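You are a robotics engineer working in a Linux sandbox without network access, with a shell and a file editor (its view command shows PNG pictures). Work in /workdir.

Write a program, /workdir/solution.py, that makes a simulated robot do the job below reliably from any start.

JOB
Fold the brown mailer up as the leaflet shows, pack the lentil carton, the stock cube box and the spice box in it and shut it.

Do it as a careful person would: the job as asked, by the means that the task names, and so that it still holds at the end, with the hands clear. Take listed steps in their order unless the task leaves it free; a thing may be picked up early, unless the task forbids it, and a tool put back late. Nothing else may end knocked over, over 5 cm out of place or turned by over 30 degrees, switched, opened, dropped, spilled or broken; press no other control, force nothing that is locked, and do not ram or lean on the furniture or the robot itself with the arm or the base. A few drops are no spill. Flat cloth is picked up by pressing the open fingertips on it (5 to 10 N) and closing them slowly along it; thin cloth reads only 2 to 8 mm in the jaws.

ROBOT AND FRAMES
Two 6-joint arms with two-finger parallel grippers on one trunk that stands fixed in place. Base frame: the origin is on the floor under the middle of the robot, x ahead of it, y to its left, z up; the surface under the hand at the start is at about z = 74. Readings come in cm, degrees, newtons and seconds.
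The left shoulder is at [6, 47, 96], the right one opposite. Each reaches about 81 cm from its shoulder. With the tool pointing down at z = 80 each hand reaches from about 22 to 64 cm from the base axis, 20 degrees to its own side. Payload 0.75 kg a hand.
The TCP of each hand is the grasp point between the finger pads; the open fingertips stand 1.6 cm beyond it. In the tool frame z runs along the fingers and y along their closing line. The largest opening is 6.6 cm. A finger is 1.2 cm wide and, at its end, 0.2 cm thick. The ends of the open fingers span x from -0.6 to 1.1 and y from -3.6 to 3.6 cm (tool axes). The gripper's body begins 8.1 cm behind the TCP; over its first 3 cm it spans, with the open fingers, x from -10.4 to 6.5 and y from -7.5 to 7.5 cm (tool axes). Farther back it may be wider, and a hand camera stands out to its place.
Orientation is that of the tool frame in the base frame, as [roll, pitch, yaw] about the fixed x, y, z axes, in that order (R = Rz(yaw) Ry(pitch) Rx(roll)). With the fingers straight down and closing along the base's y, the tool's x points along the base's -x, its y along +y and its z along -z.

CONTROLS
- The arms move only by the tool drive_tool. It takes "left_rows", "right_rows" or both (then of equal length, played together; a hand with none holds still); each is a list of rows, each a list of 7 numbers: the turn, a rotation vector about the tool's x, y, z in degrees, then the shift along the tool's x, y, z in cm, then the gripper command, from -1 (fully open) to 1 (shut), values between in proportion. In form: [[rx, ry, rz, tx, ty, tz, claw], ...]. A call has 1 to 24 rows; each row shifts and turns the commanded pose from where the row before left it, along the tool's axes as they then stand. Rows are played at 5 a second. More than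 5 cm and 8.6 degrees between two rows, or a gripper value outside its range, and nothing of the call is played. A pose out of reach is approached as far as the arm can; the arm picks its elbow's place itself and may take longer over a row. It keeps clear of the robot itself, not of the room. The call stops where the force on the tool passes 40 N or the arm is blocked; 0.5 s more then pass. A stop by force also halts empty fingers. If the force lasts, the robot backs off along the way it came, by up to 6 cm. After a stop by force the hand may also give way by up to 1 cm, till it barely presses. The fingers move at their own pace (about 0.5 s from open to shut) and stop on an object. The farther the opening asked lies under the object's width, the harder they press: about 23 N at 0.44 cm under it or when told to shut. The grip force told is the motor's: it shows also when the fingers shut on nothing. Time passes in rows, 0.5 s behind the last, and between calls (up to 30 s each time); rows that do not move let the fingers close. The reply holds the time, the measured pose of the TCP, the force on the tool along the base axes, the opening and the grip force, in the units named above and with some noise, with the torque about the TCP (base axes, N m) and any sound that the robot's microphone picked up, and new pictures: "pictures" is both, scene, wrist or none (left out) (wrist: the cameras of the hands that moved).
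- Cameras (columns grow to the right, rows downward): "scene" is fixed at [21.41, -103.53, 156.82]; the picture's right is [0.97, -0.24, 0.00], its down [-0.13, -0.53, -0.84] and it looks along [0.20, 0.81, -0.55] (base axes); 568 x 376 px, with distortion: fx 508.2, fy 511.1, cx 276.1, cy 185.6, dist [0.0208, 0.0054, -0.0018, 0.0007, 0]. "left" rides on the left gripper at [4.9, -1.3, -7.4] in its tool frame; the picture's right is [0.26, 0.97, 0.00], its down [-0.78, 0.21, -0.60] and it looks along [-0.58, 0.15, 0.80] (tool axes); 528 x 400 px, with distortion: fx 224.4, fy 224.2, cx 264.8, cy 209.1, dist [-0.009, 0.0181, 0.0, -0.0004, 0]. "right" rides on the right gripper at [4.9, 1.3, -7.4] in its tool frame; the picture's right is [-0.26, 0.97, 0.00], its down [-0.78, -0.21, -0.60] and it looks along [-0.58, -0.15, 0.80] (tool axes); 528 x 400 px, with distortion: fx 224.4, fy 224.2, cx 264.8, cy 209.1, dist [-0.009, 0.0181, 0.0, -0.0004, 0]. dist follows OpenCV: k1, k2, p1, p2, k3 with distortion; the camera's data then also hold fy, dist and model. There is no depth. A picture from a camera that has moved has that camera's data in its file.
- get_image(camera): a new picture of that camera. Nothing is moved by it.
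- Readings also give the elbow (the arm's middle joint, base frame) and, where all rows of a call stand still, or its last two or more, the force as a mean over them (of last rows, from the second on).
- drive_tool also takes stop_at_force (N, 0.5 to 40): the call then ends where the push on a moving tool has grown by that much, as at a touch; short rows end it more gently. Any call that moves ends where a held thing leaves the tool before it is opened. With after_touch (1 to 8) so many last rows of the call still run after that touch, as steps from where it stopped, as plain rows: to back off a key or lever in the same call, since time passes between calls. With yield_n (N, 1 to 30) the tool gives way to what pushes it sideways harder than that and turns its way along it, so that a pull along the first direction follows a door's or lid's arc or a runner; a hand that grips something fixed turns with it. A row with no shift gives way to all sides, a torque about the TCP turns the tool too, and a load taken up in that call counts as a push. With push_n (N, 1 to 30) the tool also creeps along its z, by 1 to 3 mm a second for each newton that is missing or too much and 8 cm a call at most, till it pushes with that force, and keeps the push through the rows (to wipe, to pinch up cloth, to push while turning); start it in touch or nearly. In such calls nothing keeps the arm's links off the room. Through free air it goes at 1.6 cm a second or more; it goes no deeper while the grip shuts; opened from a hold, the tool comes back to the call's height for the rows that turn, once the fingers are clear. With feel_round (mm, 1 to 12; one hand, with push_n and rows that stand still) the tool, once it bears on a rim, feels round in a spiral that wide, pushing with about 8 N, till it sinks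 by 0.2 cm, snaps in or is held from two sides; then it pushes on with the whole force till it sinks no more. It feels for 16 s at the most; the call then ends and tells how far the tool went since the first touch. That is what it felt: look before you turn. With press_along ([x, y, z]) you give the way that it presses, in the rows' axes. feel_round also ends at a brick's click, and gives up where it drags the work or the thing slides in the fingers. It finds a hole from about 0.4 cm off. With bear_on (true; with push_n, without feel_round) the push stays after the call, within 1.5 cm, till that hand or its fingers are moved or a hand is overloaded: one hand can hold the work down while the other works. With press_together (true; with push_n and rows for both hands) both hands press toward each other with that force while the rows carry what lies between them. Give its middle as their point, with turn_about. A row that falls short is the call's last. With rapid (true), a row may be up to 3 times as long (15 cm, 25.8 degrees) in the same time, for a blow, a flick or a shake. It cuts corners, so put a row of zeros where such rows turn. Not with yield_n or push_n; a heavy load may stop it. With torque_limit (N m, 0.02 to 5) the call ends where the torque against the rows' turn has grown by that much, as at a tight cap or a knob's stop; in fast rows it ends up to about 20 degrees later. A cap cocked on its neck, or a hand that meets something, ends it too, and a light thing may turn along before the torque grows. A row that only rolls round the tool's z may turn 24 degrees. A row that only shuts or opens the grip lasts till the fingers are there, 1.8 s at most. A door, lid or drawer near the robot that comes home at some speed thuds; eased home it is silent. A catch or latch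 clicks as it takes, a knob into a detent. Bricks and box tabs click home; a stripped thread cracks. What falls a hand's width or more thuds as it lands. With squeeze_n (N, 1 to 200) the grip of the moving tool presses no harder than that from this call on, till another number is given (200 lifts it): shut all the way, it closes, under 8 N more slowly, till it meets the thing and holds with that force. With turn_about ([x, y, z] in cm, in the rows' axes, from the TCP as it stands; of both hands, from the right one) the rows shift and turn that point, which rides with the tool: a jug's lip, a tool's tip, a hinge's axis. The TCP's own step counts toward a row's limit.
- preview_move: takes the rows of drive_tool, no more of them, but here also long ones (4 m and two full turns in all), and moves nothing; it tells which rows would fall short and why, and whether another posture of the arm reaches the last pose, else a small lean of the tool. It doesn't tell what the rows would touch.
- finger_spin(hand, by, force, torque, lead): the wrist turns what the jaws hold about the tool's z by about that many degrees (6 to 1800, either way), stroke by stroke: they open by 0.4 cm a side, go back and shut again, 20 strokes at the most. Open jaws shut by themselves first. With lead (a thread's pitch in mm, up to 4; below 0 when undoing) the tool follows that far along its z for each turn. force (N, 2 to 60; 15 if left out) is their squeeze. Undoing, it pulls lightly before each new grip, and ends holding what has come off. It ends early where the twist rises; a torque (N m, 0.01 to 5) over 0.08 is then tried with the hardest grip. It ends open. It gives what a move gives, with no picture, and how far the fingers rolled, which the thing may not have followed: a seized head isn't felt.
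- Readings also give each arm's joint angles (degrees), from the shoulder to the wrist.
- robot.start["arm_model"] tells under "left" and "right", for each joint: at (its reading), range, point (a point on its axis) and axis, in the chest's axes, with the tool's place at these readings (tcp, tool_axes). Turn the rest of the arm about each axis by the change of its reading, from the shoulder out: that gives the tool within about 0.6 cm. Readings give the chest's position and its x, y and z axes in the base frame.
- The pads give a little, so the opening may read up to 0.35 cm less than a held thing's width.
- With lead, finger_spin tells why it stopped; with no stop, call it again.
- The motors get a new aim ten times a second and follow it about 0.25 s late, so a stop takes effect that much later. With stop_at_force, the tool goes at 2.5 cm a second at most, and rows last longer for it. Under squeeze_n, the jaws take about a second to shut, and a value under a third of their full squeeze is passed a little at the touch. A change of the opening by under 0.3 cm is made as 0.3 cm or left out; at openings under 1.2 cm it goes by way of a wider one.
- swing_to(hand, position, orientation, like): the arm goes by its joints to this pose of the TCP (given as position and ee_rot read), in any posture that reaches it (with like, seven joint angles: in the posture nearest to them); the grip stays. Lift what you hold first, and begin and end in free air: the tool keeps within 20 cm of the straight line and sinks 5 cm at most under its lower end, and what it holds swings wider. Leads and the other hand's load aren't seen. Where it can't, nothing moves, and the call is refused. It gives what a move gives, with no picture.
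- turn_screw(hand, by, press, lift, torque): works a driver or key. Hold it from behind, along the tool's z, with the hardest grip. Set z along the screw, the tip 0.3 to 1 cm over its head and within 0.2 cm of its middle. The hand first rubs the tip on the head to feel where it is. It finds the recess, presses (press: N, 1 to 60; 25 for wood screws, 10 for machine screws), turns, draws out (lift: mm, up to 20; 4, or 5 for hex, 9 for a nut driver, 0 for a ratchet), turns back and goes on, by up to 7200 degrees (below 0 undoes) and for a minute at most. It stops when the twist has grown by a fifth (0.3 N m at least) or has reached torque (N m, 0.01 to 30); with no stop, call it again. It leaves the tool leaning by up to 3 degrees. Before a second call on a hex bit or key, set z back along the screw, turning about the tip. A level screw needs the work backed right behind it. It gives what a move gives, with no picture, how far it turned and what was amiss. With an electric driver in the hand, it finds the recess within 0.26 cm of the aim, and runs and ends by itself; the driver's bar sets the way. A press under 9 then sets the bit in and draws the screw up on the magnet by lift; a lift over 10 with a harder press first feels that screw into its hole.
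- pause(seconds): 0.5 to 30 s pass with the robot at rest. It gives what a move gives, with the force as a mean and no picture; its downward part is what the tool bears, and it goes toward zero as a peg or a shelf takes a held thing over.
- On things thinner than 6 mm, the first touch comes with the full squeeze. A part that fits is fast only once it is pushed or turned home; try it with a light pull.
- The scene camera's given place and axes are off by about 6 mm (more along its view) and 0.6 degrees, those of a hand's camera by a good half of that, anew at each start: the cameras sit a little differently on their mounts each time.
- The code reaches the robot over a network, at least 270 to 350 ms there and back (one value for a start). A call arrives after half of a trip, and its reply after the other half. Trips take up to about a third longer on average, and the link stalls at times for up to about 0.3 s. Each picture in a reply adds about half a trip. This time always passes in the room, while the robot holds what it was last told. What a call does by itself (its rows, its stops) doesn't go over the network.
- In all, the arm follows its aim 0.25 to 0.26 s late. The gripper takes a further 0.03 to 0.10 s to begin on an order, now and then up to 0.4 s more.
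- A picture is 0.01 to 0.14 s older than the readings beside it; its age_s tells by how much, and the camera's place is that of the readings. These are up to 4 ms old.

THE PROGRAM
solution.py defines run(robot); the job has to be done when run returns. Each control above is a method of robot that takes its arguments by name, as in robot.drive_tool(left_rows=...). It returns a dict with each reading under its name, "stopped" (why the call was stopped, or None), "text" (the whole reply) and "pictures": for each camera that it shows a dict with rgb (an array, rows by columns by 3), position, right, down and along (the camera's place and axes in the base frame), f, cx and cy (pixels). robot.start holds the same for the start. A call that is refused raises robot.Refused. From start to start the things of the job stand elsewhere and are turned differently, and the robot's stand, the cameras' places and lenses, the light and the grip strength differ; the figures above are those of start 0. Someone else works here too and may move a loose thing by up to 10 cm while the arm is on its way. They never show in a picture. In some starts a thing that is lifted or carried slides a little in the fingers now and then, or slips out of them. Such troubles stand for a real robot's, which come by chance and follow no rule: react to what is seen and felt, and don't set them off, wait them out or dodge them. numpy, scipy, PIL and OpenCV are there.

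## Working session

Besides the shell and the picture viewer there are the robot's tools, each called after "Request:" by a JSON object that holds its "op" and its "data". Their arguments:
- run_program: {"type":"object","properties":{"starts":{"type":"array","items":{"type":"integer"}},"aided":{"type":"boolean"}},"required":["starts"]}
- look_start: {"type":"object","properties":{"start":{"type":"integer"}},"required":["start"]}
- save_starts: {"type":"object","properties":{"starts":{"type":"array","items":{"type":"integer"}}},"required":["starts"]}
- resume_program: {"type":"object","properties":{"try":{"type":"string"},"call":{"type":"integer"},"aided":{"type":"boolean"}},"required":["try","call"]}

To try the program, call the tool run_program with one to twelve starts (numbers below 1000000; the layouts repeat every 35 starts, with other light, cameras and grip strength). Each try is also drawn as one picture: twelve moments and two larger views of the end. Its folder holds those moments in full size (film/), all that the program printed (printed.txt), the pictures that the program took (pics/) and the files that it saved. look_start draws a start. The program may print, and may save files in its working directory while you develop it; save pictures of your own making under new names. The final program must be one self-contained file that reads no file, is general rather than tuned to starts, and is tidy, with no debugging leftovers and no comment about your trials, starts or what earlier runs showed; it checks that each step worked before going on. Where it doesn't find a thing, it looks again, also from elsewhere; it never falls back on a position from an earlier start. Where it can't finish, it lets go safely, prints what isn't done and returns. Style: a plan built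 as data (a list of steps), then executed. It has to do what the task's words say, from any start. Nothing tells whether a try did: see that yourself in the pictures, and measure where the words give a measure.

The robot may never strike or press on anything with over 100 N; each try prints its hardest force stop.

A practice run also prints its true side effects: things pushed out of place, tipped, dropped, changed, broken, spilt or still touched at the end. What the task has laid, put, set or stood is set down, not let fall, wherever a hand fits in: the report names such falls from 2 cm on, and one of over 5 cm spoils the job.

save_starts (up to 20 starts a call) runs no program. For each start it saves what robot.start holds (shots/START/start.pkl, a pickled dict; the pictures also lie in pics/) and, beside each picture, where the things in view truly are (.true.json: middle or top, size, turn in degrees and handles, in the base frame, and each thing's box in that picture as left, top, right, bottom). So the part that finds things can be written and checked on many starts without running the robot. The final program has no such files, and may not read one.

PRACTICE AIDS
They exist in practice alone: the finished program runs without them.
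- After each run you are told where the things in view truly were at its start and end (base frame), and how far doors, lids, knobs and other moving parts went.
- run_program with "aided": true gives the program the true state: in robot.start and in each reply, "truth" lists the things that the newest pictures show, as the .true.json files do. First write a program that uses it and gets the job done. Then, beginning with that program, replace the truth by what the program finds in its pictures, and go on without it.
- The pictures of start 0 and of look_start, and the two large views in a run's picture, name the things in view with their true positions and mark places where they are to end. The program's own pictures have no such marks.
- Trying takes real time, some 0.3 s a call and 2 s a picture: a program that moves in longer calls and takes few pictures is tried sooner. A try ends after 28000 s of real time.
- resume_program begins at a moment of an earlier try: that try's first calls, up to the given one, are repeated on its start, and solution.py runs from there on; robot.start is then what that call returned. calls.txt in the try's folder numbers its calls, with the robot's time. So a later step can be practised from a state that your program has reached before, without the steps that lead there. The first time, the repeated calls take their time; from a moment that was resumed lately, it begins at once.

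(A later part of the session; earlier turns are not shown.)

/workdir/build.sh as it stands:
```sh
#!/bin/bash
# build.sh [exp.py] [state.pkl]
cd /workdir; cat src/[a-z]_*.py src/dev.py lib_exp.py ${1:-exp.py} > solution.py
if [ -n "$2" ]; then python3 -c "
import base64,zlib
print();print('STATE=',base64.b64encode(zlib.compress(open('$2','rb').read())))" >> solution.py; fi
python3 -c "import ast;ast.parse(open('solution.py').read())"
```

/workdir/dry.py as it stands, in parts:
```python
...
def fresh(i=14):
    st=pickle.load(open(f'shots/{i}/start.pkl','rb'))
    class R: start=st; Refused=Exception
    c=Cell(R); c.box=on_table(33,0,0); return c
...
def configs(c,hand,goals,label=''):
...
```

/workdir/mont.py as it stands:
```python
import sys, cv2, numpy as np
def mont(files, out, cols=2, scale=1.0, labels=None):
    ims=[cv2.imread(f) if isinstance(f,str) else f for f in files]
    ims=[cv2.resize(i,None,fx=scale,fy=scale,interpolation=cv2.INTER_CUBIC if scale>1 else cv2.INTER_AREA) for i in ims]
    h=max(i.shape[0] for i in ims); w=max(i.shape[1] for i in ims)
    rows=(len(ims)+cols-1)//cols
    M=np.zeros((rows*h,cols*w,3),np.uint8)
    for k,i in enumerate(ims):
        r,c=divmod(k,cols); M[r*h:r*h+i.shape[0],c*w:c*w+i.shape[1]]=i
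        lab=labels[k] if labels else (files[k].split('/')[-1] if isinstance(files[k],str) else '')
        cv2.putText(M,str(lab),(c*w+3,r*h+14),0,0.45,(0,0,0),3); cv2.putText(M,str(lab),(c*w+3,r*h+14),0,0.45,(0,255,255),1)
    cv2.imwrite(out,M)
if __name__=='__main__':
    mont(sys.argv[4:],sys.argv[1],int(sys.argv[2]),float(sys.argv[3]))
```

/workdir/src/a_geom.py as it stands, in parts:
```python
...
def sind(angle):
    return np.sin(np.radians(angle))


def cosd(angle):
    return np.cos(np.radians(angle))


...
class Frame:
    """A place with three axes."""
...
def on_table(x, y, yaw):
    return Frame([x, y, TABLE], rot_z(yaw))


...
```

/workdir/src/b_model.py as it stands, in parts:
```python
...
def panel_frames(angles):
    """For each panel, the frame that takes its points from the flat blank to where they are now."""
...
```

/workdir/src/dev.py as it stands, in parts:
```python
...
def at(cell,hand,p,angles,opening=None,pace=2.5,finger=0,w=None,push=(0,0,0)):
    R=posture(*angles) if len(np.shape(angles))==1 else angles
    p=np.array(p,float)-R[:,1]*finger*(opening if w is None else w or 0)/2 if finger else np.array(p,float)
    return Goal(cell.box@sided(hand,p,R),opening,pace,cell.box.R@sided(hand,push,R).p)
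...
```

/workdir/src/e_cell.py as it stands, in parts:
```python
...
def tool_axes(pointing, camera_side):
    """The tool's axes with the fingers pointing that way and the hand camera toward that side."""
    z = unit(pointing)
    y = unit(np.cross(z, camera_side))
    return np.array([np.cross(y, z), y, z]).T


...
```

```bash
cd /workdir && cat lib_exp.py exp.py dry.py view.py
```

```text
def hold(cell,hand,p,H=(90,20,0),force=14,w=6.6):
    go(cell,**{hand:[at(cell,hand,(*p,5),H,w),at(cell,hand,(*p,1.1),H)]},settle=0.15)
    go(cell,**{hand:[at(cell,hand,(*p,0.45),H,pace=0.3),at(cell,hand,(*p,0.45),H,push=(0,0,-force))]})
def drag(cell,target,force=3,x=0,w=6.6):
    H=(90,20,0)
    g=lambda *zs,**k:{h:[at(cell,h,(x,-12,z),H,w,**k) for z in zs] for h in HANDS}
    go(cell,**g(7,4)); go(cell,**g(1.0),settle=0.15)
    go(cell,**g(0.45,pace=0.3))
    stay=g(0.45,0.45,0.45,0.45); cell.box=target; end=g(0.45,0.45,0.45,pace=0.8)
    go(cell,**{h:stay[h]+end[h] for h in HANDS},push_n=force); where(cell,'dragged')
    go(cell,**g(4))
    for h in HANDS: cell.swing(h,at(cell,h,(x,-14,8),(90,10,0)).tip)
def nail(cell,hand,edge,heading,roll,W=6.2,rock=42,squeeze=7.5,press=24,side=2):
    d=rot_z(heading)@vec(1,0,0); edge=vec(*edge,0); up=vec(0,0,1); a=cell.arms[hand]
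    A=lambda lean:(heading,lean,roll)
    f=1 if posture(*A(0))[:,1]@d<0 else -1
    rear=lambda s,z,lean,**k:at(cell,hand,edge+s*d+z*up,A(lean),W,finger=f,**k)
    front=lambda s,z,lean,o=W,**k:at(cell,hand,edge+(s+W)*d+z*up,A(lean),o,finger=-f,w=W,**k)
    height=lambda g:a.tip.out([0,-g*SIDE[hand]*a.width/2,0])[2]-TABLE
    m=lambda *g,**k:go(cell,**{hand:list(g)},**k)
    m(rear(-0.9,6,2),rear(-0.9,1,1)); m(front(-0.9,0.9,0),settle=0.15)
    m(front(-0.9,0.3,0,pace=0.3),front(-0.9,0.3,0,push=-9*up)); zf=height(-f)
    m(front(-0.9,zf+0.2,0,pace=0.3),rear(-0.9,zf-0.1,5,pace=0.3),rear(-0.9,zf-0.3,5,push=-9*up)); zr=height(f)
    tilt=np.clip(np.degrees((zf-zr)/W)+0.4,0.5,5)
    m(rear(-0.9,zr+0.05,tilt+1.5,push=-up),rear(0.2,zr+0.05,tilt+1.5,pace=0.25,push=-up))
    P=side*d-press*up; z=zf+0.08
    m(front(0.2,z,tilt,pace=0.2,push=-up),front(0.2,z,tilt,push=-press*up),front(0.2,z,tilt,push=P))
    m(front(0.2,z,tilt,o=0,push=P),squeeze_n=squeeze); out=f'zf {zf:.2f} zr {zr:.2f} tilt {tilt:.1f} | {height(f):.2f} {height(-f):.2f} w {a.width}'
    if a.width>W-0.7 or DRY:
        m(front(0.2,z,-4,o=0,pace=2,push=P),front(0.2,z+0.1,-rock,o=0,pace=2,push=P-3*up))
    if a.width<W-0.7: print('  nail',out,a.width,a.force)
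    t=cell.planned_tip(hand); w=min(6.6,a.width+0.6)
    m(Goal(t,w),Goal(Frame(t.p+0.5*up,t.R),w,0.5),squeeze_n=200)
    m(Goal(Frame(t.p+1.5*up-0.6*cell.box.R@sided(hand,d,np.eye(3)).p,t.R),6.6,0.5),front(-0.5,7,0,o=6.6)); show(cell,'off',('scene',hand))
DRY=False
def fold(g,**a):
    g.angles={k.replace('_',' '):v for k,v in a.items()}; return g
def swing(cell,hand,wall,top=160,skew0=28,K=0.5,dwell=0):
    other='right' if hand=='left' else 'left'
    sg=1 if wall=='back' else -1; ear=f'right {wall} ear'; u=3.0
    grip=lambda skew:Frame((sg*(5.9+u),-10.4,0.15),tool_axes((-sg*sind(skew),cosd(skew),0),(-sg,0,0)))
    alpha=lambda t:np.interp(t,(0,10,85,100,160),(50,50,0,-3,-42))
    def pose(t): return panel_frames({wall:t,ear:alpha(t)})[ear]@grip(np.interp(t,(10,60),(skew0,28)))
    def force(t,peak):
        M=max(0,K*(t-max(0,0.55*(peak-12)))); F=M/3.6
        A=np.interp(t,(0,20,70,90,120,160),(0,4,6,10,12,4))
        return F*vec(-sg*sind(t),0,cosd(t))-A*vec(sg*cosd(t),0,sind(t))
    def G(t,peak=None,W=0,**k): p=pose(t); return fold(at(cell,hand,p.p,p.R,W,push=force(t,peak or t),**k),**{wall:t,f'{hand} {wall} ear':alpha(t)})
    R=pose(0).R; f=1 if R[2,1]<0 else -1
    E=lambda y,z,W=4,**k:at(cell,hand,(sg*(5.9+u),y,z),R,W,finger=f,**k)
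    m=lambda *g,**k:go(cell,**{hand:list(g)},**k)
    m(at(cell,hand,(0,-26,16),(60,0,0))); 
    cell.swing(hand,at(cell,hand,(sg*6,-21,14),R).tip,-1)
    m(E(-16.6,6),E(-16.6,1.5)); m(E(-16,0.8,pace=0.4),settle=0.15); show(cell,'pre',(hand,),False)
    m(E(-11,0.8,pace=0.7))
    m(E(-10.8,0.9,3,pace=0.1),E(-10.6,0.9,2,pace=0.1),E(-10.4,0.9,1,pace=0.1),G(0,W=1,pace=0.3),settle=0.2); m(G(0),squeeze_n=200); show(cell,'in',(hand,),False)
    last=0
    for th in (45,98):
        if m(*[G(t,pace=1.2) for t in np.linspace(last,th,6)[1:]]): return
        last=th
    a=cell.arms[other]; t=cell.planned_tip(other)
    go(cell,**{other:[Goal(t),Goal(Frame(t.p+(0,0,2),t.R)),at(cell,other,(-2-sg,-7,7),(80,25,0)),at(cell,other,(-4,-24,11),(90,15,0))]})
    for th in (98,130,top):
        if th>last and m(*[G(t,pace=1.2) for t in np.linspace(last,th,6)[1:]]): return
        last=th
    show(cell,'top',('scene',),False)
    if dwell and not DRY: cell.take(cell.robot.pause(seconds=dwell)); show(cell,'top',('scene',),False)
    m(*[G(t,top,pace=1.5) for t in np.linspace(last,85,8)[1:]])
    p=pose(85); g=at(cell,hand,p.p,p.R,0); m(g); m(Goal(g.tip,3)); m(Goal(g.tip.nudged([0,0,-9,0,0,0]),3)); show(cell,'rel',('scene',hand))
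    cell.angles.update({wall:80,f'{hand} {wall} ear':0})
    m(Goal(Frame(cell.planned_tip(hand).p+(0,4*SIDE[hand],4),cell.planned_tip(hand).R))); cell.swing(hand,at(cell,hand,(-2,-20,14),(90,10,0)).tip)
def lift_off(cell,hand,*then):
    t=cell.planned_tip(hand)
    return go(cell,**{hand:[Goal(t),Goal(Frame(t.p+(0,0,1.5),t.R)),*then]})
OTHER={'left':'right','right':'left'}
def ear_in(cell,hand,wall,top=140,dwell=2,u=2.6,r=4.0):
    sg=1 if wall=='back' else -1; ear=f'right {wall} ear'; W=cell.angles[wall]
    head=lambda a:np.interp(a,(0,90,140,170),(100,88,72,64) if sg>0 else (85,90,102,114))
    def G(a,off=0.3,r=r,**k):
        p=panel_frames({wall:W,ear:a})[ear].out((sg*(5.9+u),-9.5-r,-off))
        return fold(at(cell,hand,p,(head(a),54,0),0,**k),**{f'{hand} {wall} ear':a})
    m=lambda *g,**k:go(cell,**{hand:list(g)},**k)
    a0=cell.angles.get(f'{hand} {wall} ear',-10)
    g=G(a0,1.6 if a0<40 else 3,r+3*(a0<40)); m(Goal(Frame(g.tip.p+(0,0,6),g.tip.R),0),g,G(a0,1.3),*[G(a,pace=1.0) for a in np.linspace(a0,top,9)])
    if dwell and not DRY: cell.take(cell.robot.pause(seconds=dwell)); show(cell,'ear',('scene',hand),False)
    m(*[G(a,pace=1.5) for a in np.linspace(top,60,5)[1:]],fold(G(55,1.5),**{f'{hand} {wall} ear':70}),at(cell,hand,(sg*3,-17,9),(90,45,0)))
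    show(cell,'eared',('scene',hand))
def roll(cell,hand,x=-3.3,stops=(),press=8):
    o=OTHER[hand]; m=lambda *g,**k:go(cell,**{hand:list(g)},**k)
    def S(t):
        say(cell)
        if not DRY and t in stops: where(cell,t,(hand,)); show(cell,t,('scene',hand),False)
    R=posture(90,55,90); f=np.sign(-R[2,1])
    def spot(b,t,i,r,off=0.1): return panel_frames({'right outer':b,'right top':t,'right inner':i})['right inner'].out((0,-16.32-r,-off))
    def tag(g,b,t,i): return fold(g,**{f'{hand} outer':b,f'{hand} top':t,f'{hand} inner':i})
    A=lambda y,z,**k:at(cell,hand,(0,y,z),R,5,finger=f,**k)
    Q=lambda b,t,i,**k:tag(A(*spot(b,t,i,3.6)[1:],**k),b,t,i)
    U=lambda y,z,w,lam=55,**k:at(cell,hand,(x,y,z),rot_y(-np.interp(lam,(28,48),(13,0)))@posture(90,lam,90),w,finger=-f,**k)
    m(A(-23.5,7),A(-23.5,1.8)); m(A(-23,0.75,pace=0.4),settle=0.15)
    m(A(-20.0,0.75,pace=0.6)); S('under')
    m(*[Q(*a,pace=1) for a in ((10,12,12),(22,12,12),(40,12,12),(64,16,16))]); S('lift')
    m(Q(40,11,11),tag(A(-22,5.5),30,1,16),A(-23,7)); S('rest')
    m(U(-23,6.5,0),tag(U(-19,6.0,0),30,1,16),tag(U(-14.5,7,0,pace=1),55,1,16),tag(U(-11.5,7.6,0,pace=0.8),76,2,18),tag(U(-10.6,7.8,1.5,pace=0.8),84,2,18)); S('half')
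    m(tag(U(-9.4,7.9,2.5,pace=0.5),90,5,25),tag(U(-8.4,7.6,3.0,pace=0.5),90,15,45),tag(U(-7.9,6.6,3.7,pace=0.4),90,30,60),tag(U(-7.9,5.6,3.7,pace=0.3,push=(0,0,-press)),90,90,30)); S('held')
    def V(y,z,lam,a,**k): return tag(U(y,z,(y+10.0)/cosd(lam),lam,**k),90,80,a-80)
    m(V(-7.9,5.6,55,120),*[V(y,z,lam,a,pace=1) for y,z,lam,a in ((-7.5,5.2,48,122),(-7.0,4.8,40,123),(-6.5,4.4,30,125),(-6.0,3.9,20,127),(-5.7,3.3,10,130),(-5.6,2.7,0,134))]); S('over')
    m(*[V(y,z,0,a,pace=1) for y,z,a in ((-5.8,2.1,140),(-6.1,1.5,146),(-6.5,1.1,153),(-6.9,1.0,157),(-7.3,1.0,161),(-7.7,1.2,165),(-8.1,1.4,169),(-8.5,1.7,173),(-8.9,2.0,178))]); S('near')
    t=cell.planned_tip(hand); m(Goal(t,0),squeeze_n=12); S('shut')
    low=Frame(t.p-(0,0,0.7),t.R); m(Goal(low,0,0.15,(0,0,-15))); S('slid')
    m(Goal(low,0)); m(Goal(low,1.5),squeeze_n=200); S('o1')
def say(cell): pass
def side(lam): return posture(90,lam,np.interp(lam,(22,30,37,45,50),(-90,-75,-55,-25,0)))

def seat(cell,x=-2.0,F=18):
    m=lambda *g,**k:go(cell,**{h:[f(h) for f in g] for h in HANDS},**k)
    P=lambda y,z,**k:(lambda h:at(cell,h,(x,y,z),(90,35,0),0,**k))
    m(lambda h:Goal(Frame(cell.planned_tip(h).p+(0,0,6.5),cell.planned_tip(h).R)),lambda h:at(cell,h,(-3.5,-16,9),(90,35,90)),P(-14,9),P(-8.5,7.2),P(-8.5,5.7,pace=0.3),P(-8.5,5.7,push=(0,0,-F))); say(cell)
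    if not DRY: where(cell,'seat'); show(cell,'seat',('scene',*HANDS),False)
    m(P(-8.5,5.7),P(-8.5,7.2,pace=0.4),P(-13,10)); say(cell); show(cell,'seated',('scene',*HANDS))
def wing_in(cell,hand,top=166,s=4.4,r=3.4):
    A=dict(back=89)
    head=lambda a:np.interp(a,(0,90,140,170),(105,88,72,62))
    def G(a,off=0.3,r=r,**k):
        p=panel_frames({**A,'right wing':a})['right wing'].out((11.7+s,-8.72-r,-off))
        return fold(at(cell,hand,p,(head(a),54,0),0,**k),**{f'{hand} wing':max(a,0)})
    m=lambda *g,**k:go(cell,**{hand:list(g)},**k)
    m(at(cell,hand,(4,-21,13),(100,54,0),0),G(0,2.2,r+4),G(0,2.0),*[G(a,pace=1.0) for a in np.linspace(0,60,4)]); show(cell,'w60',('scene',),False)
    m(*[G(a,pace=1.0) for a in np.linspace(60,top,7)])
    if not DRY: cell.take(cell.robot.pause(seconds=2)); show(cell,'wing',('scene',hand),False)
    m(*[G(a,pace=1.5) for a in np.linspace(top,80,5)[1:]],fold(G(70,1.5),**{f'{hand} wing':90}),at(cell,hand,(0,-18,12),(90,45,0)))
    show(cell,'winged',('scene',hand))
def flap_in(cell,hand,top=112,skew=52,cam=1):
    grip=Frame((23.18+3.0,-4.6,0.15),tool_axes((-cosd(skew),sind(skew),0),(cam*sind(skew),cam*cosd(skew),0)))
    def G(l,g,w=0,back=0,**k):
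        p=panel_frames(dict(back=89,lid=l,flap=g))['flap']@grip.nudged([0,0,-back,0,0,0])
        return fold(at(cell,hand,p.p,p.R,w,**k),lid=l,flap=g)
    m=lambda *g,**k:go(cell,**{hand:list(g)},**k)
    cell.swing(hand,G(0,0,back=8).tip); m(G(0,0,5,back=8),G(0,0,5)); show(cell,'pre',('scene',hand),False); m(G(0,0)); P=(0,0,-3)
    m(*[G(min(g/3,6),g,push=P,pace=1.5) for g in np.linspace(0,top,9)[1:]]); show(cell,'flap',('scene',hand),False)
    m(*[G(3,g,pace=1.5) for g in np.linspace(top,58,5)[1:]]); m(G(3,58,3)); m(G(3,58,3,back=6)); show(cell,'flapped',('scene',hand))
def shut(cell,hand,y=-2.5,lam=58):
    def tips(l,g,a,b,gap):
        fr=panel_frames(dict(back=89,lid=l,flap=g))
        return fr['flap'].out((23.18+a,y,-0.15)),fr['lid'].out((23.18-b,y,-0.15-gap))
    def G(l,g,a=3,b=3,gap=0,**k):
        p,q=tips(l,g,a,b,gap); d=q-p
        R=rot_y(-np.degrees(np.arctan2(d[2],d[0])))@posture(90,lam,0)
        return fold(at(cell,hand,(p+q)/2,R,min(6.6,np.linalg.norm(d)),**k),lid=l,flap=g)
    m=lambda *g,**k:go(cell,**{hand:list(g)},**k)
    g=G(3,56,3,0.5,2); m(Goal(Frame(g.tip.p+(0,0,3),g.tip.R),g.opening),g); show(cell,'pre',('scene',hand),False)
    m(*[G(*a,pace=1) for a in ((8,68,3,0.7,1.8),(15,76,3,1,1.4),(22,82,3,1.5,1),(30,88,3,2,0.6),(38,94,3,2.5,0.2))]); show(cell,'l38',('scene',hand),False)
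    m(*[G(*a,pace=0.8) for a in ((45,101),(51,107),(56,112))]); show(cell,'l56',('scene',hand),False)
    m(*[G(*a,pace=0.6) for a in ((61,112),(66,112),(70,110),(73,106,2.7))]); show(cell,'l73',('scene',hand),False)
    R=cell.box.R.T@cell.planned_tip(hand).R; R=sided(hand,(0,0,0),R).R; f=np.sign(R[0,1])
    T=lambda l,off=0.15,**k:fold(at(cell,hand,panel_frames(dict(back=89,lid=l))['lid'].out((23.18-2.6,y,-off)),R,6,finger=f,**k),lid=min(l,90),flap=np.interp(l,(73,90),(103,90)))
    m(T(73)); m(T(80,pace=0.5),T(87,pace=0.5),T(94,pace=0.5)); show(cell,'home',('scene',hand),False)
    m(T(90,1,pace=0.4),T(90,6)); show(cell,'shut',('scene',hand))
def experiment(cell):
    cell.angles={k:90 for k in PANELS if k!='floor' and 'wing' not in k and k not in('lid','flap')}
    P=lambda y,z,**k:{h:[at(cell,h,(-2,y,z),(90,35,0),0,**k)] for h in HANDS}
    for h in HANDS: cell.swing(h,cell.planned_tip(h))
    go(cell,**P(-8.5,7.2)); go(cell,**P(-8.5,5.8,pace=0.3)); go(cell,**P(-8.5,5.8,push=(0,0,-22))); show(cell,'seat'); go(cell,**P(-8.5,5.8,push=(0,0,-4)))
    cell.box=on_table(38.5,1,0); go(cell,**P(-8.5,5.8,push=(0,0,-4),pace=0.8)); go(cell,**P(-8.5,7.5)); go(cell,**P(-18,12)); show(cell,'moved')
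    checkpoint(cell,'moved')
    for hand in HANDS:
        o=OTHER[hand]; H=(0,25,0)
        go(cell,**{o:[at(cell,o,(-5,-12,13),(0,10,0),0),at(cell,o,(-3,-1.5,9),H)]}); hold(cell,o,(-1,-1.5),H,w=0,force=16)
        wing_in(cell,hand)
        lift_off(cell,o,at(cell,o,(-3,-1.5,9),H),at(cell,o,(-7,-12,13),(0,10,0),0),at(cell,o,(-4,-19,13),(90,30,0),0))
    checkpoint(cell,'wings')
    flap_in(cell,'right')
    checkpoint(cell,'flap')
    shut(cell,'right')
import pickle,sys,numpy as np
src=open('solution.py').read(); G={'__name__':'sol'}; exec(src,G); globals().update({k:v for k,v in G.items() if not k.startswith('__')})
from scipy.spatial import cKDTree
def fresh(i=14):
    st=pickle.load(open(f'shots/{i}/start.pkl','rb'))
    class R: start=st; Refused=Exception
    c=Cell(R); c.box=on_table(33,0,0); return c
def reach(c,hand,goal,seeds=None):
    a=c.arms[hand]; best=None
    for roll in (0,-90,90):
        s=a.rest.copy(); s[5]=np.clip(s[5]+roll,*a.limits[5])
        j,m=a.joints_for(goal.tip,s)
        if best is None or m<best[1]-0.01: best=(j,m)
    j,m=best
    return j,m,np.minimum(j-a.limits[:,0],a.limits[:,1]-j).min()
def boxpts(x,y,z,d=0.8):
    g=np.stack(np.meshgrid(*[np.linspace(a,b,int(abs(b-a)/d)+2) for a,b in (x,y,z)],indexing='ij'),-1)
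    m=np.ones(g.shape[:3],bool); m[1:-1,1:-1,1:-1]=False; return g[m]
def gripper(hand,w):
    "point clouds in the tool frame"
    s=-SIDE[hand]; sh=[]
    for f in (-1,1):
        for d in np.arange(1.5,8.1,0.6):
            for x in np.linspace(-0.1-0.34*d,0.9+0.21*d,4):
                for y in (0.09*d,0.42*d): sh.append((x,f*(w/2+y),1.68-d))
    return dict(shank=np.array(sh),rail=boxpts((-3.2,3.2),(-7.5,7.5),(-8.1,-12.5)),cam=boxpts((3.2,6.5),(s*1.3-2.3,s*1.3+2.3),(-7,-11)),
        stalk=boxpts((-10.4,-3),(-1.2,1.2),(-8.1,-11)),wrist=boxpts((-3.2,3.2),(-3.2,3.2),(-12.5,-24),1.3))
_g=np.stack(np.meshgrid(np.arange(-12,29,0.4),np.arange(-22.4,22.5,0.4)),-1).reshape(-1,2)
PP={n:np.c_[_g[in_panel(n,_g)],np.full(in_panel(n,_g).sum(),0.15)] for n in PANELS}
def clearance(cell,tips,angles,box):
    out={}; fr=panel_frames(angles); P=np.concatenate([box.out(fr[n].out(PP[n])) for n in PANELS]); N=np.concatenate([[n]*len(PP[n]) for n in PANELS]); T=cKDTree(P); allp={}
    for h,(tip,w) in tips.items():
        tool=tip@TIP.inverse(); allp[h]=[]
        for k,p in gripper(h,w).items():
            p=tool.out(p); allp[h].append(p); d,i=T.query(p); j=d.argmin()
            out[f'{h[0]}.{k}-{N[i[j]]}']=d[j]+(0.6 if k=='shank' else -0.15)
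            out[f'{h[0]}.{k}-table']=p[:,2].min()-TABLE+(0.6 if k=='shank' else 0)
            out[f'{h[0]}.{k}-platform']=np.maximum(p[:,0]-16.5,p[:,2]-84.3).min()+0.8
            out[f'{h[0]}.{k}-marble']=min(np.hypot(np.maximum(np.hypot(p[:,0]-40,p[:,1]+37)-8,0),np.maximum(p[:,2]-77,0)).min(),np.hypot(np.maximum(np.hypot(p[:,0]-40,p[:,1]+37)-3.5,0),np.maximum(p[:,2]-83,0)).min())
    out['hands']=cKDTree(np.concatenate(allp['left'])).query(np.concatenate(allp['right']))[0].min()-1.5
    return out
def dry(verbose=False,fn=None,cell=None):
    st=pickle.load(open('shots/14/start.pkl','rb'))
    class R: start=st; Refused=Exception
    cell=cell or (restore(R,STATE) if STATE else fresh())
    for a in cell.arms.values(): a.joints=a.aim
    cell.true={}; sample=cell.sample_paths; last={}
    def sample_paths(paths):
        rows=sample(paths); worst={}; marks=[getattr(g,'angles',None) for g in max(paths.values(),key=len)]; goals=max(paths.values(),key=len); hand=max(paths,key=lambda h:len(paths[h]))
        k=0; ang=dict(cell.angles)
        for i in range(len(rows[hand])):
            atgoal=k<len(goals) and np.linalg.norm(rows[hand][i][0].p-goals[k].tip.p)<1e-6
            if marks[min(k,len(goals)-1)] is not None:
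                if atgoal: ang.update(marks[k])
                else: continue
            k+=atgoal
            tips={h:(rows[h][i][:2] if h in rows else (cell.planned_tip(h),cell.arms[h].opening)) for h in HANDS}
            for n,d in clearance(cell,tips,ang,cell.box).items():
                if d<worst.get(n,(1.0,))[0]: worst[n]=(d,k)
        last['w']=' '.join(f'{n}:{d:.1f}@{k}' for n,(d,k) in worst.items()); cell.angles=ang
        return rows
    def play(commands,**o):
        for h,fr in commands.items():
            a=cell.arms[h]; a.joints=a.aim; a.opening=a.width=fr[-1][1]
            j=a.aim; mg=np.minimum(j-a.limits[:,0],a.limits[:,1]-j).min()
            if verbose or mg<5 or last.get('w') or abs(j[4])<10 or j[2]>155: print('  dry',h[0],len(fr),'j',j.round(0).astype(int),'tip',cell.box.into(a.tip.p),last.pop('w',''))
    cell.robot=R; R.swing_to=lambda **k:{}
    cell.play=play; cell.sample_paths=sample_paths; cell.settle=lambda *a:None
    G['show']=lambda *a,**k:{}; G['checkpoint']=lambda *a:None; G['where']=lambda *a,**k:None; G['survey']=lambda c:None
    G['print']=lambda *a,**k:None; G['DRY']=True
    try: (fn or experiment)(cell); print('dry ok')
    except Failed as e: print('FAILED',e)
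if __name__=='__main__' and len(sys.argv)>1: dry(sys.argv[1]=='v')
def configs(c,hand,goals,label=''):
    "joint ranges along a path for both wrist branches, without limits"
    a=c.arms[hand]; lim=a.limits.copy(); a.limits=np.array([[-999,999]]*6,float); a.limits[1:3]=lim[1:3]
    best=None
    for j4 in (0,60,-60):
        s=a.rest.copy(); s[3]=j4
        j,m=a.joints_for(goals[0].tip,s)
        if best is None or m<best[1]-0.01: best=(j,m)
    j0=best[0]
    for flip in (0,1):
        j=j0.copy()
        if flip: j[3]+=180; j[4]*=-1; j[5]+=180
        J=[];miss=0
        for g0,g1 in zip([goals[0]]+goals[:-1],goals):
            for sh in (0.25,0.5,0.75,1):
                j,m=a.joints_for(g0.tip.toward(g1.tip,sh),j); J.append(j); miss=max(miss,m)
        J=np.array(J)
        for k in (3,5): J[:,k]-=360*np.round((J[:,k].max()+J[:,k].min())/720)
        mg=np.minimum(J-lim[:,0],lim[:,1]-J).min()
        print(label,'j5' ,'+' if J[0,4]>0 else '-',' '.join(f"{lo:.0f}..{hi:.0f}" for lo,hi in zip(J.min(0),J.max(0))),f'miss {miss:.1f} margin {mg:.0f} sing {abs(J[:,4]).min():.0f}')
    a.limits=lim
# view.py run [filter...] : montage of logged pictures, scene cropped round the work
import sys,pickle,glob,numpy as np,cv2
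from mont import mont
d=sorted(glob.glob('runs/*'))[-1] if sys.argv[1]=='last' else glob.glob(f'runs/{int(sys.argv[1]):03d}_*')[0]
L=pickle.load(open(d+'/log.pkl','rb'))
sel=sys.argv[2:]
ims=[];labs=[]
for i,l in enumerate(L):
    if sel and not any(s==l['tag'] or s==l['tag']+':'+l['cam'] or s==l['cam'] for s in sel): continue
    im=np.ascontiguousarray(np.asarray(l['data']['rgb'],np.uint8)[:,:,::-1])
    im=cv2.resize(im[95:315,130:380],(400,352),interpolation=cv2.INTER_CUBIC) if l['cam']=='scene' else cv2.resize(im,(400,303),interpolation=cv2.INTER_AREA)
    ims.append(im); labs.append(l['tag']+':'+l['cam'])
mont(ims,'v/a.png',min(len(ims),4 if len(ims)>6 else 3),1.0,labs); print(d,len(ims))
```

```bash
cd /workdir && ./build.sh exp.py runs/049_start14/state_seated.pkl && cat > t5.py <<'E'
from dry import *
c=fresh(); c.box=on_table(38.5,1,0)
for hand in ('right',):
  for cam in (1,-1):
    for skew in (30,45,52,65,80):
        grip=Frame((23.18+3.0,-4.6,0.15),tool_axes((-cosd(skew),sind(skew),0),(cam*sind(skew),cam*cosd(skew),0)))
        def Gf(l,g):
            p=panel_frames(dict(back=89,lid=l,flap=g))['flap']@grip
            return at(c,hand,p.p,p.R,0)
        configs(c,hand,[Gf(min(g/3,6),g) for g in np.linspace(0,112,9)],f'cam{cam} skew{skew}')
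print(c.arms['right'].limits)
E
python3 t5.py
```

```text
cam1 skew30 j5 + 40..64 16..52 68..118 -155..26 14..96 -240..-107 miss 0.0 margin -65 sing 14
cam1 skew30 j5 - 40..64 16..52 68..118 25..206 -96..-14 -60..73 miss 0.0 margin -31 sing 14
cam1 skew45 j5 + 35..55 16..48 81..123 48..191 9..91 -111..102 miss 0.0 margin -16 sing 9
cam1 skew45 j5 - 35..55 16..48 81..123 -132..11 -91..-9 69..282 miss 0.0 margin -107 sing 9
cam1 skew52 j5 + 34..51 17..46 86..123 60..178 20..88 -110..90 miss 0.0 margin -3 sing 20
cam1 skew52 j5 - 34..51 17..46 86..123 -120..-2 -88..-20 70..270 miss 0.0 margin -95 sing 20
cam1 skew65 j5 + 31..43 22..43 92..120 82..156 39..82 -105..69 miss 0.0 margin 19 sing 39
cam1 skew65 j5 - 31..43 22..43 92..120 -98..-24 -82..-39 75..249 miss 0.0 margin -74 sing 39
cam1 skew80 j5 + 30..35 30..41 96..113 102..132 59..75 -95..50 miss 0.0 margin 29 sing 59
cam1 skew80 j5 - 30..35 30..41 96..113 -78..-48 -75..-59 85..230 miss 0.0 margin -55 sing 59
cam-1 skew30 j5 + 40..65 17..52 65..117 -154..26 15..96 -58..72 miss 0.0 margin 18 sing 15
cam-1 skew30 j5 - 40..65 17..52 65..117 26..206 -96..-15 -238..-108 miss 0.0 margin -63 sing 15
cam-1 skew45 j5 + 36..56 16..48 79..122 47..193 8..92 69..283 miss 0.0 margin -108 sing 8
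cam-1 skew45 j5 - 36..56 16..48 79..122 -133..13 -92..-8 -111..103 miss 0.0 margin 13 sing 8
cam-1 skew52 j5 + 34..52 17..46 84..123 59..180 19..89 70..272 miss 0.0 margin -97 sing 19
cam-1 skew52 j5 - 34..52 17..46 84..123 -121..-0 -89..-19 -110..92 miss 0.0 margin 16 sing 19
cam-1 skew65 j5 + 32..44 21..43 91..121 81..157 38..82 74..251 miss 0.0 margin -76 sing 38
cam-1 skew65 j5 - 32..44 21..43 91..121 -99..-23 -82..-38 -106..71 miss 0.0 margin 23 sing 38
cam-1 skew80 j5 + 30..36 29..41 96..114 102..133 58..75 83..231 miss 0.0 margin -56 sing 58
cam-1 skew80 j5 - 30..36 29..41 96..114 -78..-47 -75..-58 -97..51 miss 0.0 margin 29 sing 58
[[-175.  175.]
 [-104.   70.]
 [   2.  178.]
 [-175.  175.]
 [-105.  126.]
 [-175.  175.]]
```

```bash
cd /workdir && sed -i 's/def flap_in(cell,hand,top=112,skew=52,cam=1)/def flap_in(cell,hand,top=112,skew=63,cam=1)/' lib_exp.py && ./build.sh exp.py runs/049_start14/state_seated.pkl && python3 dry.py q
```

```text
  dry l 3 j [  27   23  115   57   40 -106] tip [-2.   8.5  7.2] l.rail-left wing:0.5@1 r.rail-right wing:0.5@1
  dry l 5 j [  27   25  115   60   39 -109] tip [-2.   8.5  5.8] l.rail-left wing:0.3@1 r.rail-right wing:0.3@1
  dry l 8 j [  27   25  115   60   39 -109] tip [-2.   8.5  5.8] l.rail-left wing:0.3@1 r.rail-right wing:0.3@1
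  dry l 6 j [  27   25  115   60   39 -109] tip [-2.   8.5  5.8] l.rail-left wing:0.3@1 r.rail-right wing:0.3@1
  dry l 11 j [ 39  28 110  60  34 -98] tip [-2.   8.5  5.8] r.rail-lid:-0.1@0 r.rail-right wing:-0.0@0 l.rail-left wing:-0.0@0
  dry l 2 j [ 39  26 109  56  35 -94] tip [-2.   8.5  7.5] l.rail-left wing:0.3@0 r.rail-right wing:0.3@0
  dry r 9 j [ 63  50  74 -29  52  81] tip [-1.  -1.5  0.4] r.shank-front:0.8@2
  dry l 17 j [  25   30  106   79   52 -124] tip [ 3.4 10.8 10.4] r.shank-front:0.8@0 l.shank-left wing:0.7@4
  dry l 13 j [  39   27  112  121   23 -135] tip [ 4.8  5.5 10.4] r.shank-front:0.8@1 l.shank-left wing:0.9@7
  dry l 12 j [  21   16  120   68   48 -117] tip [-0. 18. 12.] r.shank-front:0.8@1
  dry r 29 j [ 32   9 120  40  44 -86] tip [ -4. -19.  13.] r.shank-front:0.8@1
  dry l 9 j [ 62  47  81 -29  48  83] tip [-1.   1.5  0.4] l.shank-front:0.8@1
  dry r 17 j [  28   32  103   77   52 -123] tip [  3.4 -10.8  10.4] l.shank-front:0.8@0 r.shank-right wing:0.7@4
  dry r 13 j [  42   29  108  119   22 -134] tip [ 4.8 -5.5 10.4] l.shank-front:0.8@1 r.shank-right wing:0.9@7
  dry r 12 j [  24   18  118   67   48 -116] tip [ -0. -18.  12.] l.shank-front:0.8@1
  dry l 29 j [ 29   7 123  43  44 -89] tip [-4. 19. 13.] l.shank-front:0.8@1
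  dry r 1 j [31 30 91 79 54 71] tip [ 6.3 -4.6 20.4] r.shank-flap:0.8@1
  dry r 24 j [  42   44  115  158   86 -107] tip [ 2.3 -4.6 16. ] r.shank-flap:0.7@5
  dry r 12 j [ 41  24 117 144  47 -41] tip [ 3.  -4.6 18.9] r.shank-flap:0.7@3
  dry r 18 j [ 32  40  74  69  68 -77] tip [ 5.6 -2.5 18.1] r.shank-flap:0.8@0
  dry r 7 j [  46   29  114  125   36 -171] tip [-2.6 -2.5 10.4] 
FAILED the right hand cannot reach [35.8 -1.5 84. ]
```

```bash
cd /workdir && sed -i 's/@posture(90,lam,0)$/@posture(90,lam,180)/' lib_exp.py && ./build.sh exp.py runs/049_start14/state_seated.pkl && python3 dry.py v | tail -14
```

```text
  dry r 5 j [31 30 91 79 54 71] tip [ 6.3 -4.6 20.4] 
  dry r 1 j [31 30 91 79 54 71] tip [ 6.3 -4.6 20.4] r.shank-flap:0.8@1
  dry r 24 j [  42   44  115  158   86 -107] tip [ 2.3 -4.6 16. ] r.shank-flap:0.7@5
  dry r 12 j [ 41  24 117 144  47 -41] tip [ 3.  -4.6 18.9] r.shank-flap:0.7@3
  dry r 1 j [ 41  24 117 144  47 -41] tip [ 3.  -4.6 18.9] 
  dry r 3 j [ 36  16 129 140  51 -41] tip [ 0.6 -9.9 20.3] 
  dry r 15 j [ 31  40  76  70  67 101] tip [ 5.6 -2.5 18.1] 
  dry r 10 j [ 40  29 105  92  43  56] tip [-1.2 -2.5 13.4] r.shank-flap:0.9@5
  dry r 7 j [ 45  30 115 126  37   8] tip [-2.6 -2.5 10.4] r.shank-flap:0.9@3
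  dry r 7 j [ 49  34 119 147  42 -20] tip [-3.6 -2.5  7.8] r.shank-flap:0.9@1
  dry r 1 j [ 50  34 120 151  43 -23] tip [-4.9 -2.5  7.4] 
  dry r 9 j [ 51  39 120 154  47 -27] tip [-5.4 -2.5  4.2] r.shank-lid:0.7@3 r.stalk-table:0.2@3
  dry r 6 j [ 51  28 122 148  39 -19] tip [-5.3 -2.5 10.7] 
dry ok
```

```bash
cd /workdir && sed -i 's/T(94,pace=0.5)/T(91,pace=0.5)/' lib_exp.py && ./build.sh exp.py runs/049_start14/state_seated.pkl && echo ok
```

```text
ok
```

Request:
{"op": "resume_program", "data": {"try": "runs/049_start14", "call": 346, "aided": true}}

```text
start 14: the program ran to its end; ended at 763 s after 69 calls; force stops 1, the hardest at 40 N; side effects: soup box lid is still touched; soup box flap is still touched; picture: runs/050_start14/film.png
truly, at the start (base frame, cm): brown mailer middle [30.8, -5.0, 74.1], turned -89.0 degrees; lentil carton middle [47.6, 31.2, 74.9], turned -108.0 degrees; brown mailer inside top [31.2, -5.0, 74.3], turned -89.0 degrees; stock cube box middle [53.2, 22.5, 74.9], turned -101.0 degrees; spice box middle [52.0, -25.6, 74.9], turned -78.0 degrees; brown mailer left inner wall middle [30.5, 14.2, 74.1], turned to 0.0 degrees (shut 90.0, open 0.0); brown mailer left wall top middle [30.5, 11.0, 74.1], turned to 0.0 degrees (shut 90.0, open 0.0); brown mailer back wall middle [39.6, -4.8, 74.1], turned to -0.0 degrees (shut 90.0, open 0.0); brown mailer right outer wall middle [31.1, -17.7, 74.1], turned to -0.0 degrees (shut 90.0, open 0.0); brown mailer left outer wall middle [30.6, 7.8, 74.1], turned to -0.0 degrees (shut 90.0, open 0.0); brown mailer right back ear middle [39.7, -16.9, 74.1], turned to 0.0 degrees (shut 90.0, open 0.0); brown mailer left back ear middle [39.3, 7.3, 74.1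], turned to 0.0 degrees (shut 90.0, open 0.0); brown mailer right wall top middle [31.1, -21.0, 74.1], turned to 0.0 degrees (shut 90.0, open 0.0); brown mailer front wall middle [22.1, -5.1, 74.1], turned to 0.0 degrees (shut 90.0, open 0.0); brown mailer right front ear middle [22.4, -17.2, 74.1], turned to -0.0 degrees (shut 90.0, open 0.0); brown mailer left front ear middle [21.9, 7.0, 74.1], turned to -0.0 degrees (shut 90.0, open 0.0)
truly, at the end (base frame, cm): brown mailer middle [37.3, 2.0, 74.2], turned -98.0 degrees; lentil carton middle [47.6, 31.2, 74.9], turned -108.0 degrees; stock cube box middle [57.3, 21.6, 74.9], turned -92.0 degrees; spice box middle [52.0, -25.6, 74.9], turned -78.0 degrees; brown mailer tuck flap middle [32.1, 2.8, 87.3], turned to 49.7 degrees (shut 90.0, open 0.0); brown mailer lid middle [38.8, 1.8, 83.8], turned to 46.7 degrees (shut 90.0, open 0.0); brown mailer right lid wing middle [36.9, -8.9, 83.7], turned to 6.4 degrees (shut 90.0, open 0.0); brown mailer right wall top middle [35.9, -7.4, 79.9], turned to 95.0 degrees (shut 90.0, open 0.0); brown mailer left lid wing middle [40.1, 12.5, 83.7], turned to 6.4 degrees (shut 90.0, open 0.0); brown mailer right outer wall middle [35.9, -7.7, 77.1], turned to 89.6 degrees (shut 90.0, open 0.0); brown mailer front wall middle [31.4, 2.9, 77.0], turned to 89.4 degrees (shut 90.0, open 0.0); brown mailer left wall top middle [38.7, 11.4, 79.9], turned to 95.0 degrees (shut 90.0, open 0.0); brown mailer back wall middle [43.1, 1.2, 77.1], turned to 91.3 degrees (shut 90.0, open 0.0); brown mailer left outer wall middle [38.7, 11.8, 77.1], turned to 89.6 degrees (shut 90.0, open 0.0); yoghurt maker cover middle [34.2, 56.0, 79.6], turned 180.0 degrees; marble foot middle [40.0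, -38.5, 76.7], turned -90.0 degrees
truly, parts that move: brown mailer left inner wall turns from 90 (shut) to 0 (open) degrees: 0 at the start, 0 to 101.2 on the way, 85.2 at the end; brown mailer left wall top turns from 90 (shut) to 0 (open) degrees: 0 at the start, 0 to 95.2 on the way, 95 at the end; brown mailer back wall turns from 90 (shut) to 0 (open) degrees: -0 at the start, -0 to 91.3 on the way, 91.3 at the end; brown mailer right outer wall turns from 90 (shut) to 0 (open) degrees: -0 at the start, -0 to 90 on the way, 89.6 at the end; brown mailer left outer wall turns from 90 (shut) to 0 (open) degrees: -0 at the start, -0 to 90.2 on the way, 89.6 at the end; brown mailer right back ear turns from 90 (shut) to 0 (open) degrees: 0 at the start, 0 to 91.9 on the way, 89.5 at the end; brown mailer left back ear turns from 90 (shut) to 0 (open) degrees: 0 at the start, 0 to 89.5 on the way, 89.5 at the end; brown mailer right wall top turns from 90 (shut) to 0 (open) degrees: 0 at the start, 0 to 98.4 on the way, 95 at the end
[seat] [40.7, 8.9, 74.1] 0.0 F=89 B=89 Lfe=90 Lo=90 Lt=94 Li=86 Lw=1 Ro=89 Rt=87 Ri=93
[moved] [37.8, 1.0, 74.1] -1.1 Lfe=90 Lo=90 Lt=94 Li=86 Lw=1 Ro=90 Rt=89 Ri=90
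== checkpoint moved: call 357
[w60] [37.7, 1.2, 74.1] -1.8 F=90 B=91 lid=5 Lfe=90 Lo=90 Lt=94 Li=86 Lw=26 Ro=90 Rt=89 Ri=90
[wing] [38.5, 0.6, 74.1] -6.9 F=89 B=91 lid=4 Lfe=90 Lo=90 Lt=94 Li=86 Lw=72 Rbe=90 Ro=90 Rt=89 Ri=90
[winged] [37.2, 1.4, 74.1] 1.1 F=89 B=91 lid=1 Lo=90 Lt=94 Li=86 Lw=39 Rbe=90 Ro=90 Rt=89 Ri=90
[w60] [37.0, 1.3, 74.1] 1.8 F=89 B=91 lid=6 Lo=90 Lt=94 Li=86 Lw=39 Ro=90 Rt=89 Ri=90 Rw=25
[wing] [37.8, 1.9, 74.1] 6.9 F=89 B=91 lid=4 Lbe=90 Lo=90 Lt=94 Li=86 Lw=39 Ro=90 Rt=89 Ri=90 Rw=72
[winged] [36.6, 1.1, 74.1] -1.1 F=89 B=91 lid=1 Lbe=90 Lo=90 Lt=94 Li=86 Lw=39 Ro=90 Rt=89 Ri=90 Rw=39
== checkpoint wings: call 392
[pre] [36.5, 1.1, 74.1] -1.1 F=89 B=91 lid=1 Lo=90 Lt=94 Li=86 Lw=39 Ro=90 Rt=89 Ri=90 Rw=39
[flap] [39.6, 1.2, 74.2] -0.5 F=89 B=91 lid=19 flap=95 Lo=90 Lt=94 Li=86 Lw=39 Ro=90 Rt=89 Ri=90 Rw=39
[flapped] [38.4, 1.1, 74.1] -1.1 F=89 lid=7 flap=50 Lfe=90 Lbe=90 Lo=90 Lt=94 Li=86 Lw=39 Ro=90 Rt=89 Ri=90 Rw=39
== checkpoint flap: call 405
[pre] [39.1, 1.4, 74.1] 1.1 B=91 lid=9 flap=49 Lfe=90 Lo=90 Lt=94 Li=86 Lw=39 Ro=90 Rt=89 Ri=90 Rw=39
[l38] [35.4, 1.6, 74.1] -8.7 F=89 B=91 lid=30 flap=49 Lo=90 Lt=95 Li=85 Lw=33 Ro=90 Rt=95 Ri=85 Rw=33
   STOP stopped in row 7 (right hand): the force on the tool passed its limit at 40 N (the reading 
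    l [-5.6 18.9 13.1] e[0. 0. 0.] w0.0 F[-1.  0.  1.] | r [-2.2 -1.  14.8] e[0. 0. 0.] w3.65 F[-1.  1. -2.] stopped in row 7 (right hand): the force on the tool passed its limit at 40 N (the readings are from after the stop); the commanded pose is now the measured one
[stop] [37.3, 2.0, 74.2] -8.5 F=89 B=91 lid=47 flap=50 Lo=90 Lt=95 Lw=6 Ro=90 Rt=95 Ri=85 Rw=6
[' "solution.py", line 1005, in experiment', 'File "solution.py", line 984, in shut', 'ile "solution.py", line 981, in <lambda>', 'File "solution.py", line 831, in go', '<run_path>.Failed: stop']
```

```bash
cd /workdir && python3 view.py last wing flap pre:right l38 stop:scene stop:right
```

```text
runs/050_start14 12
```

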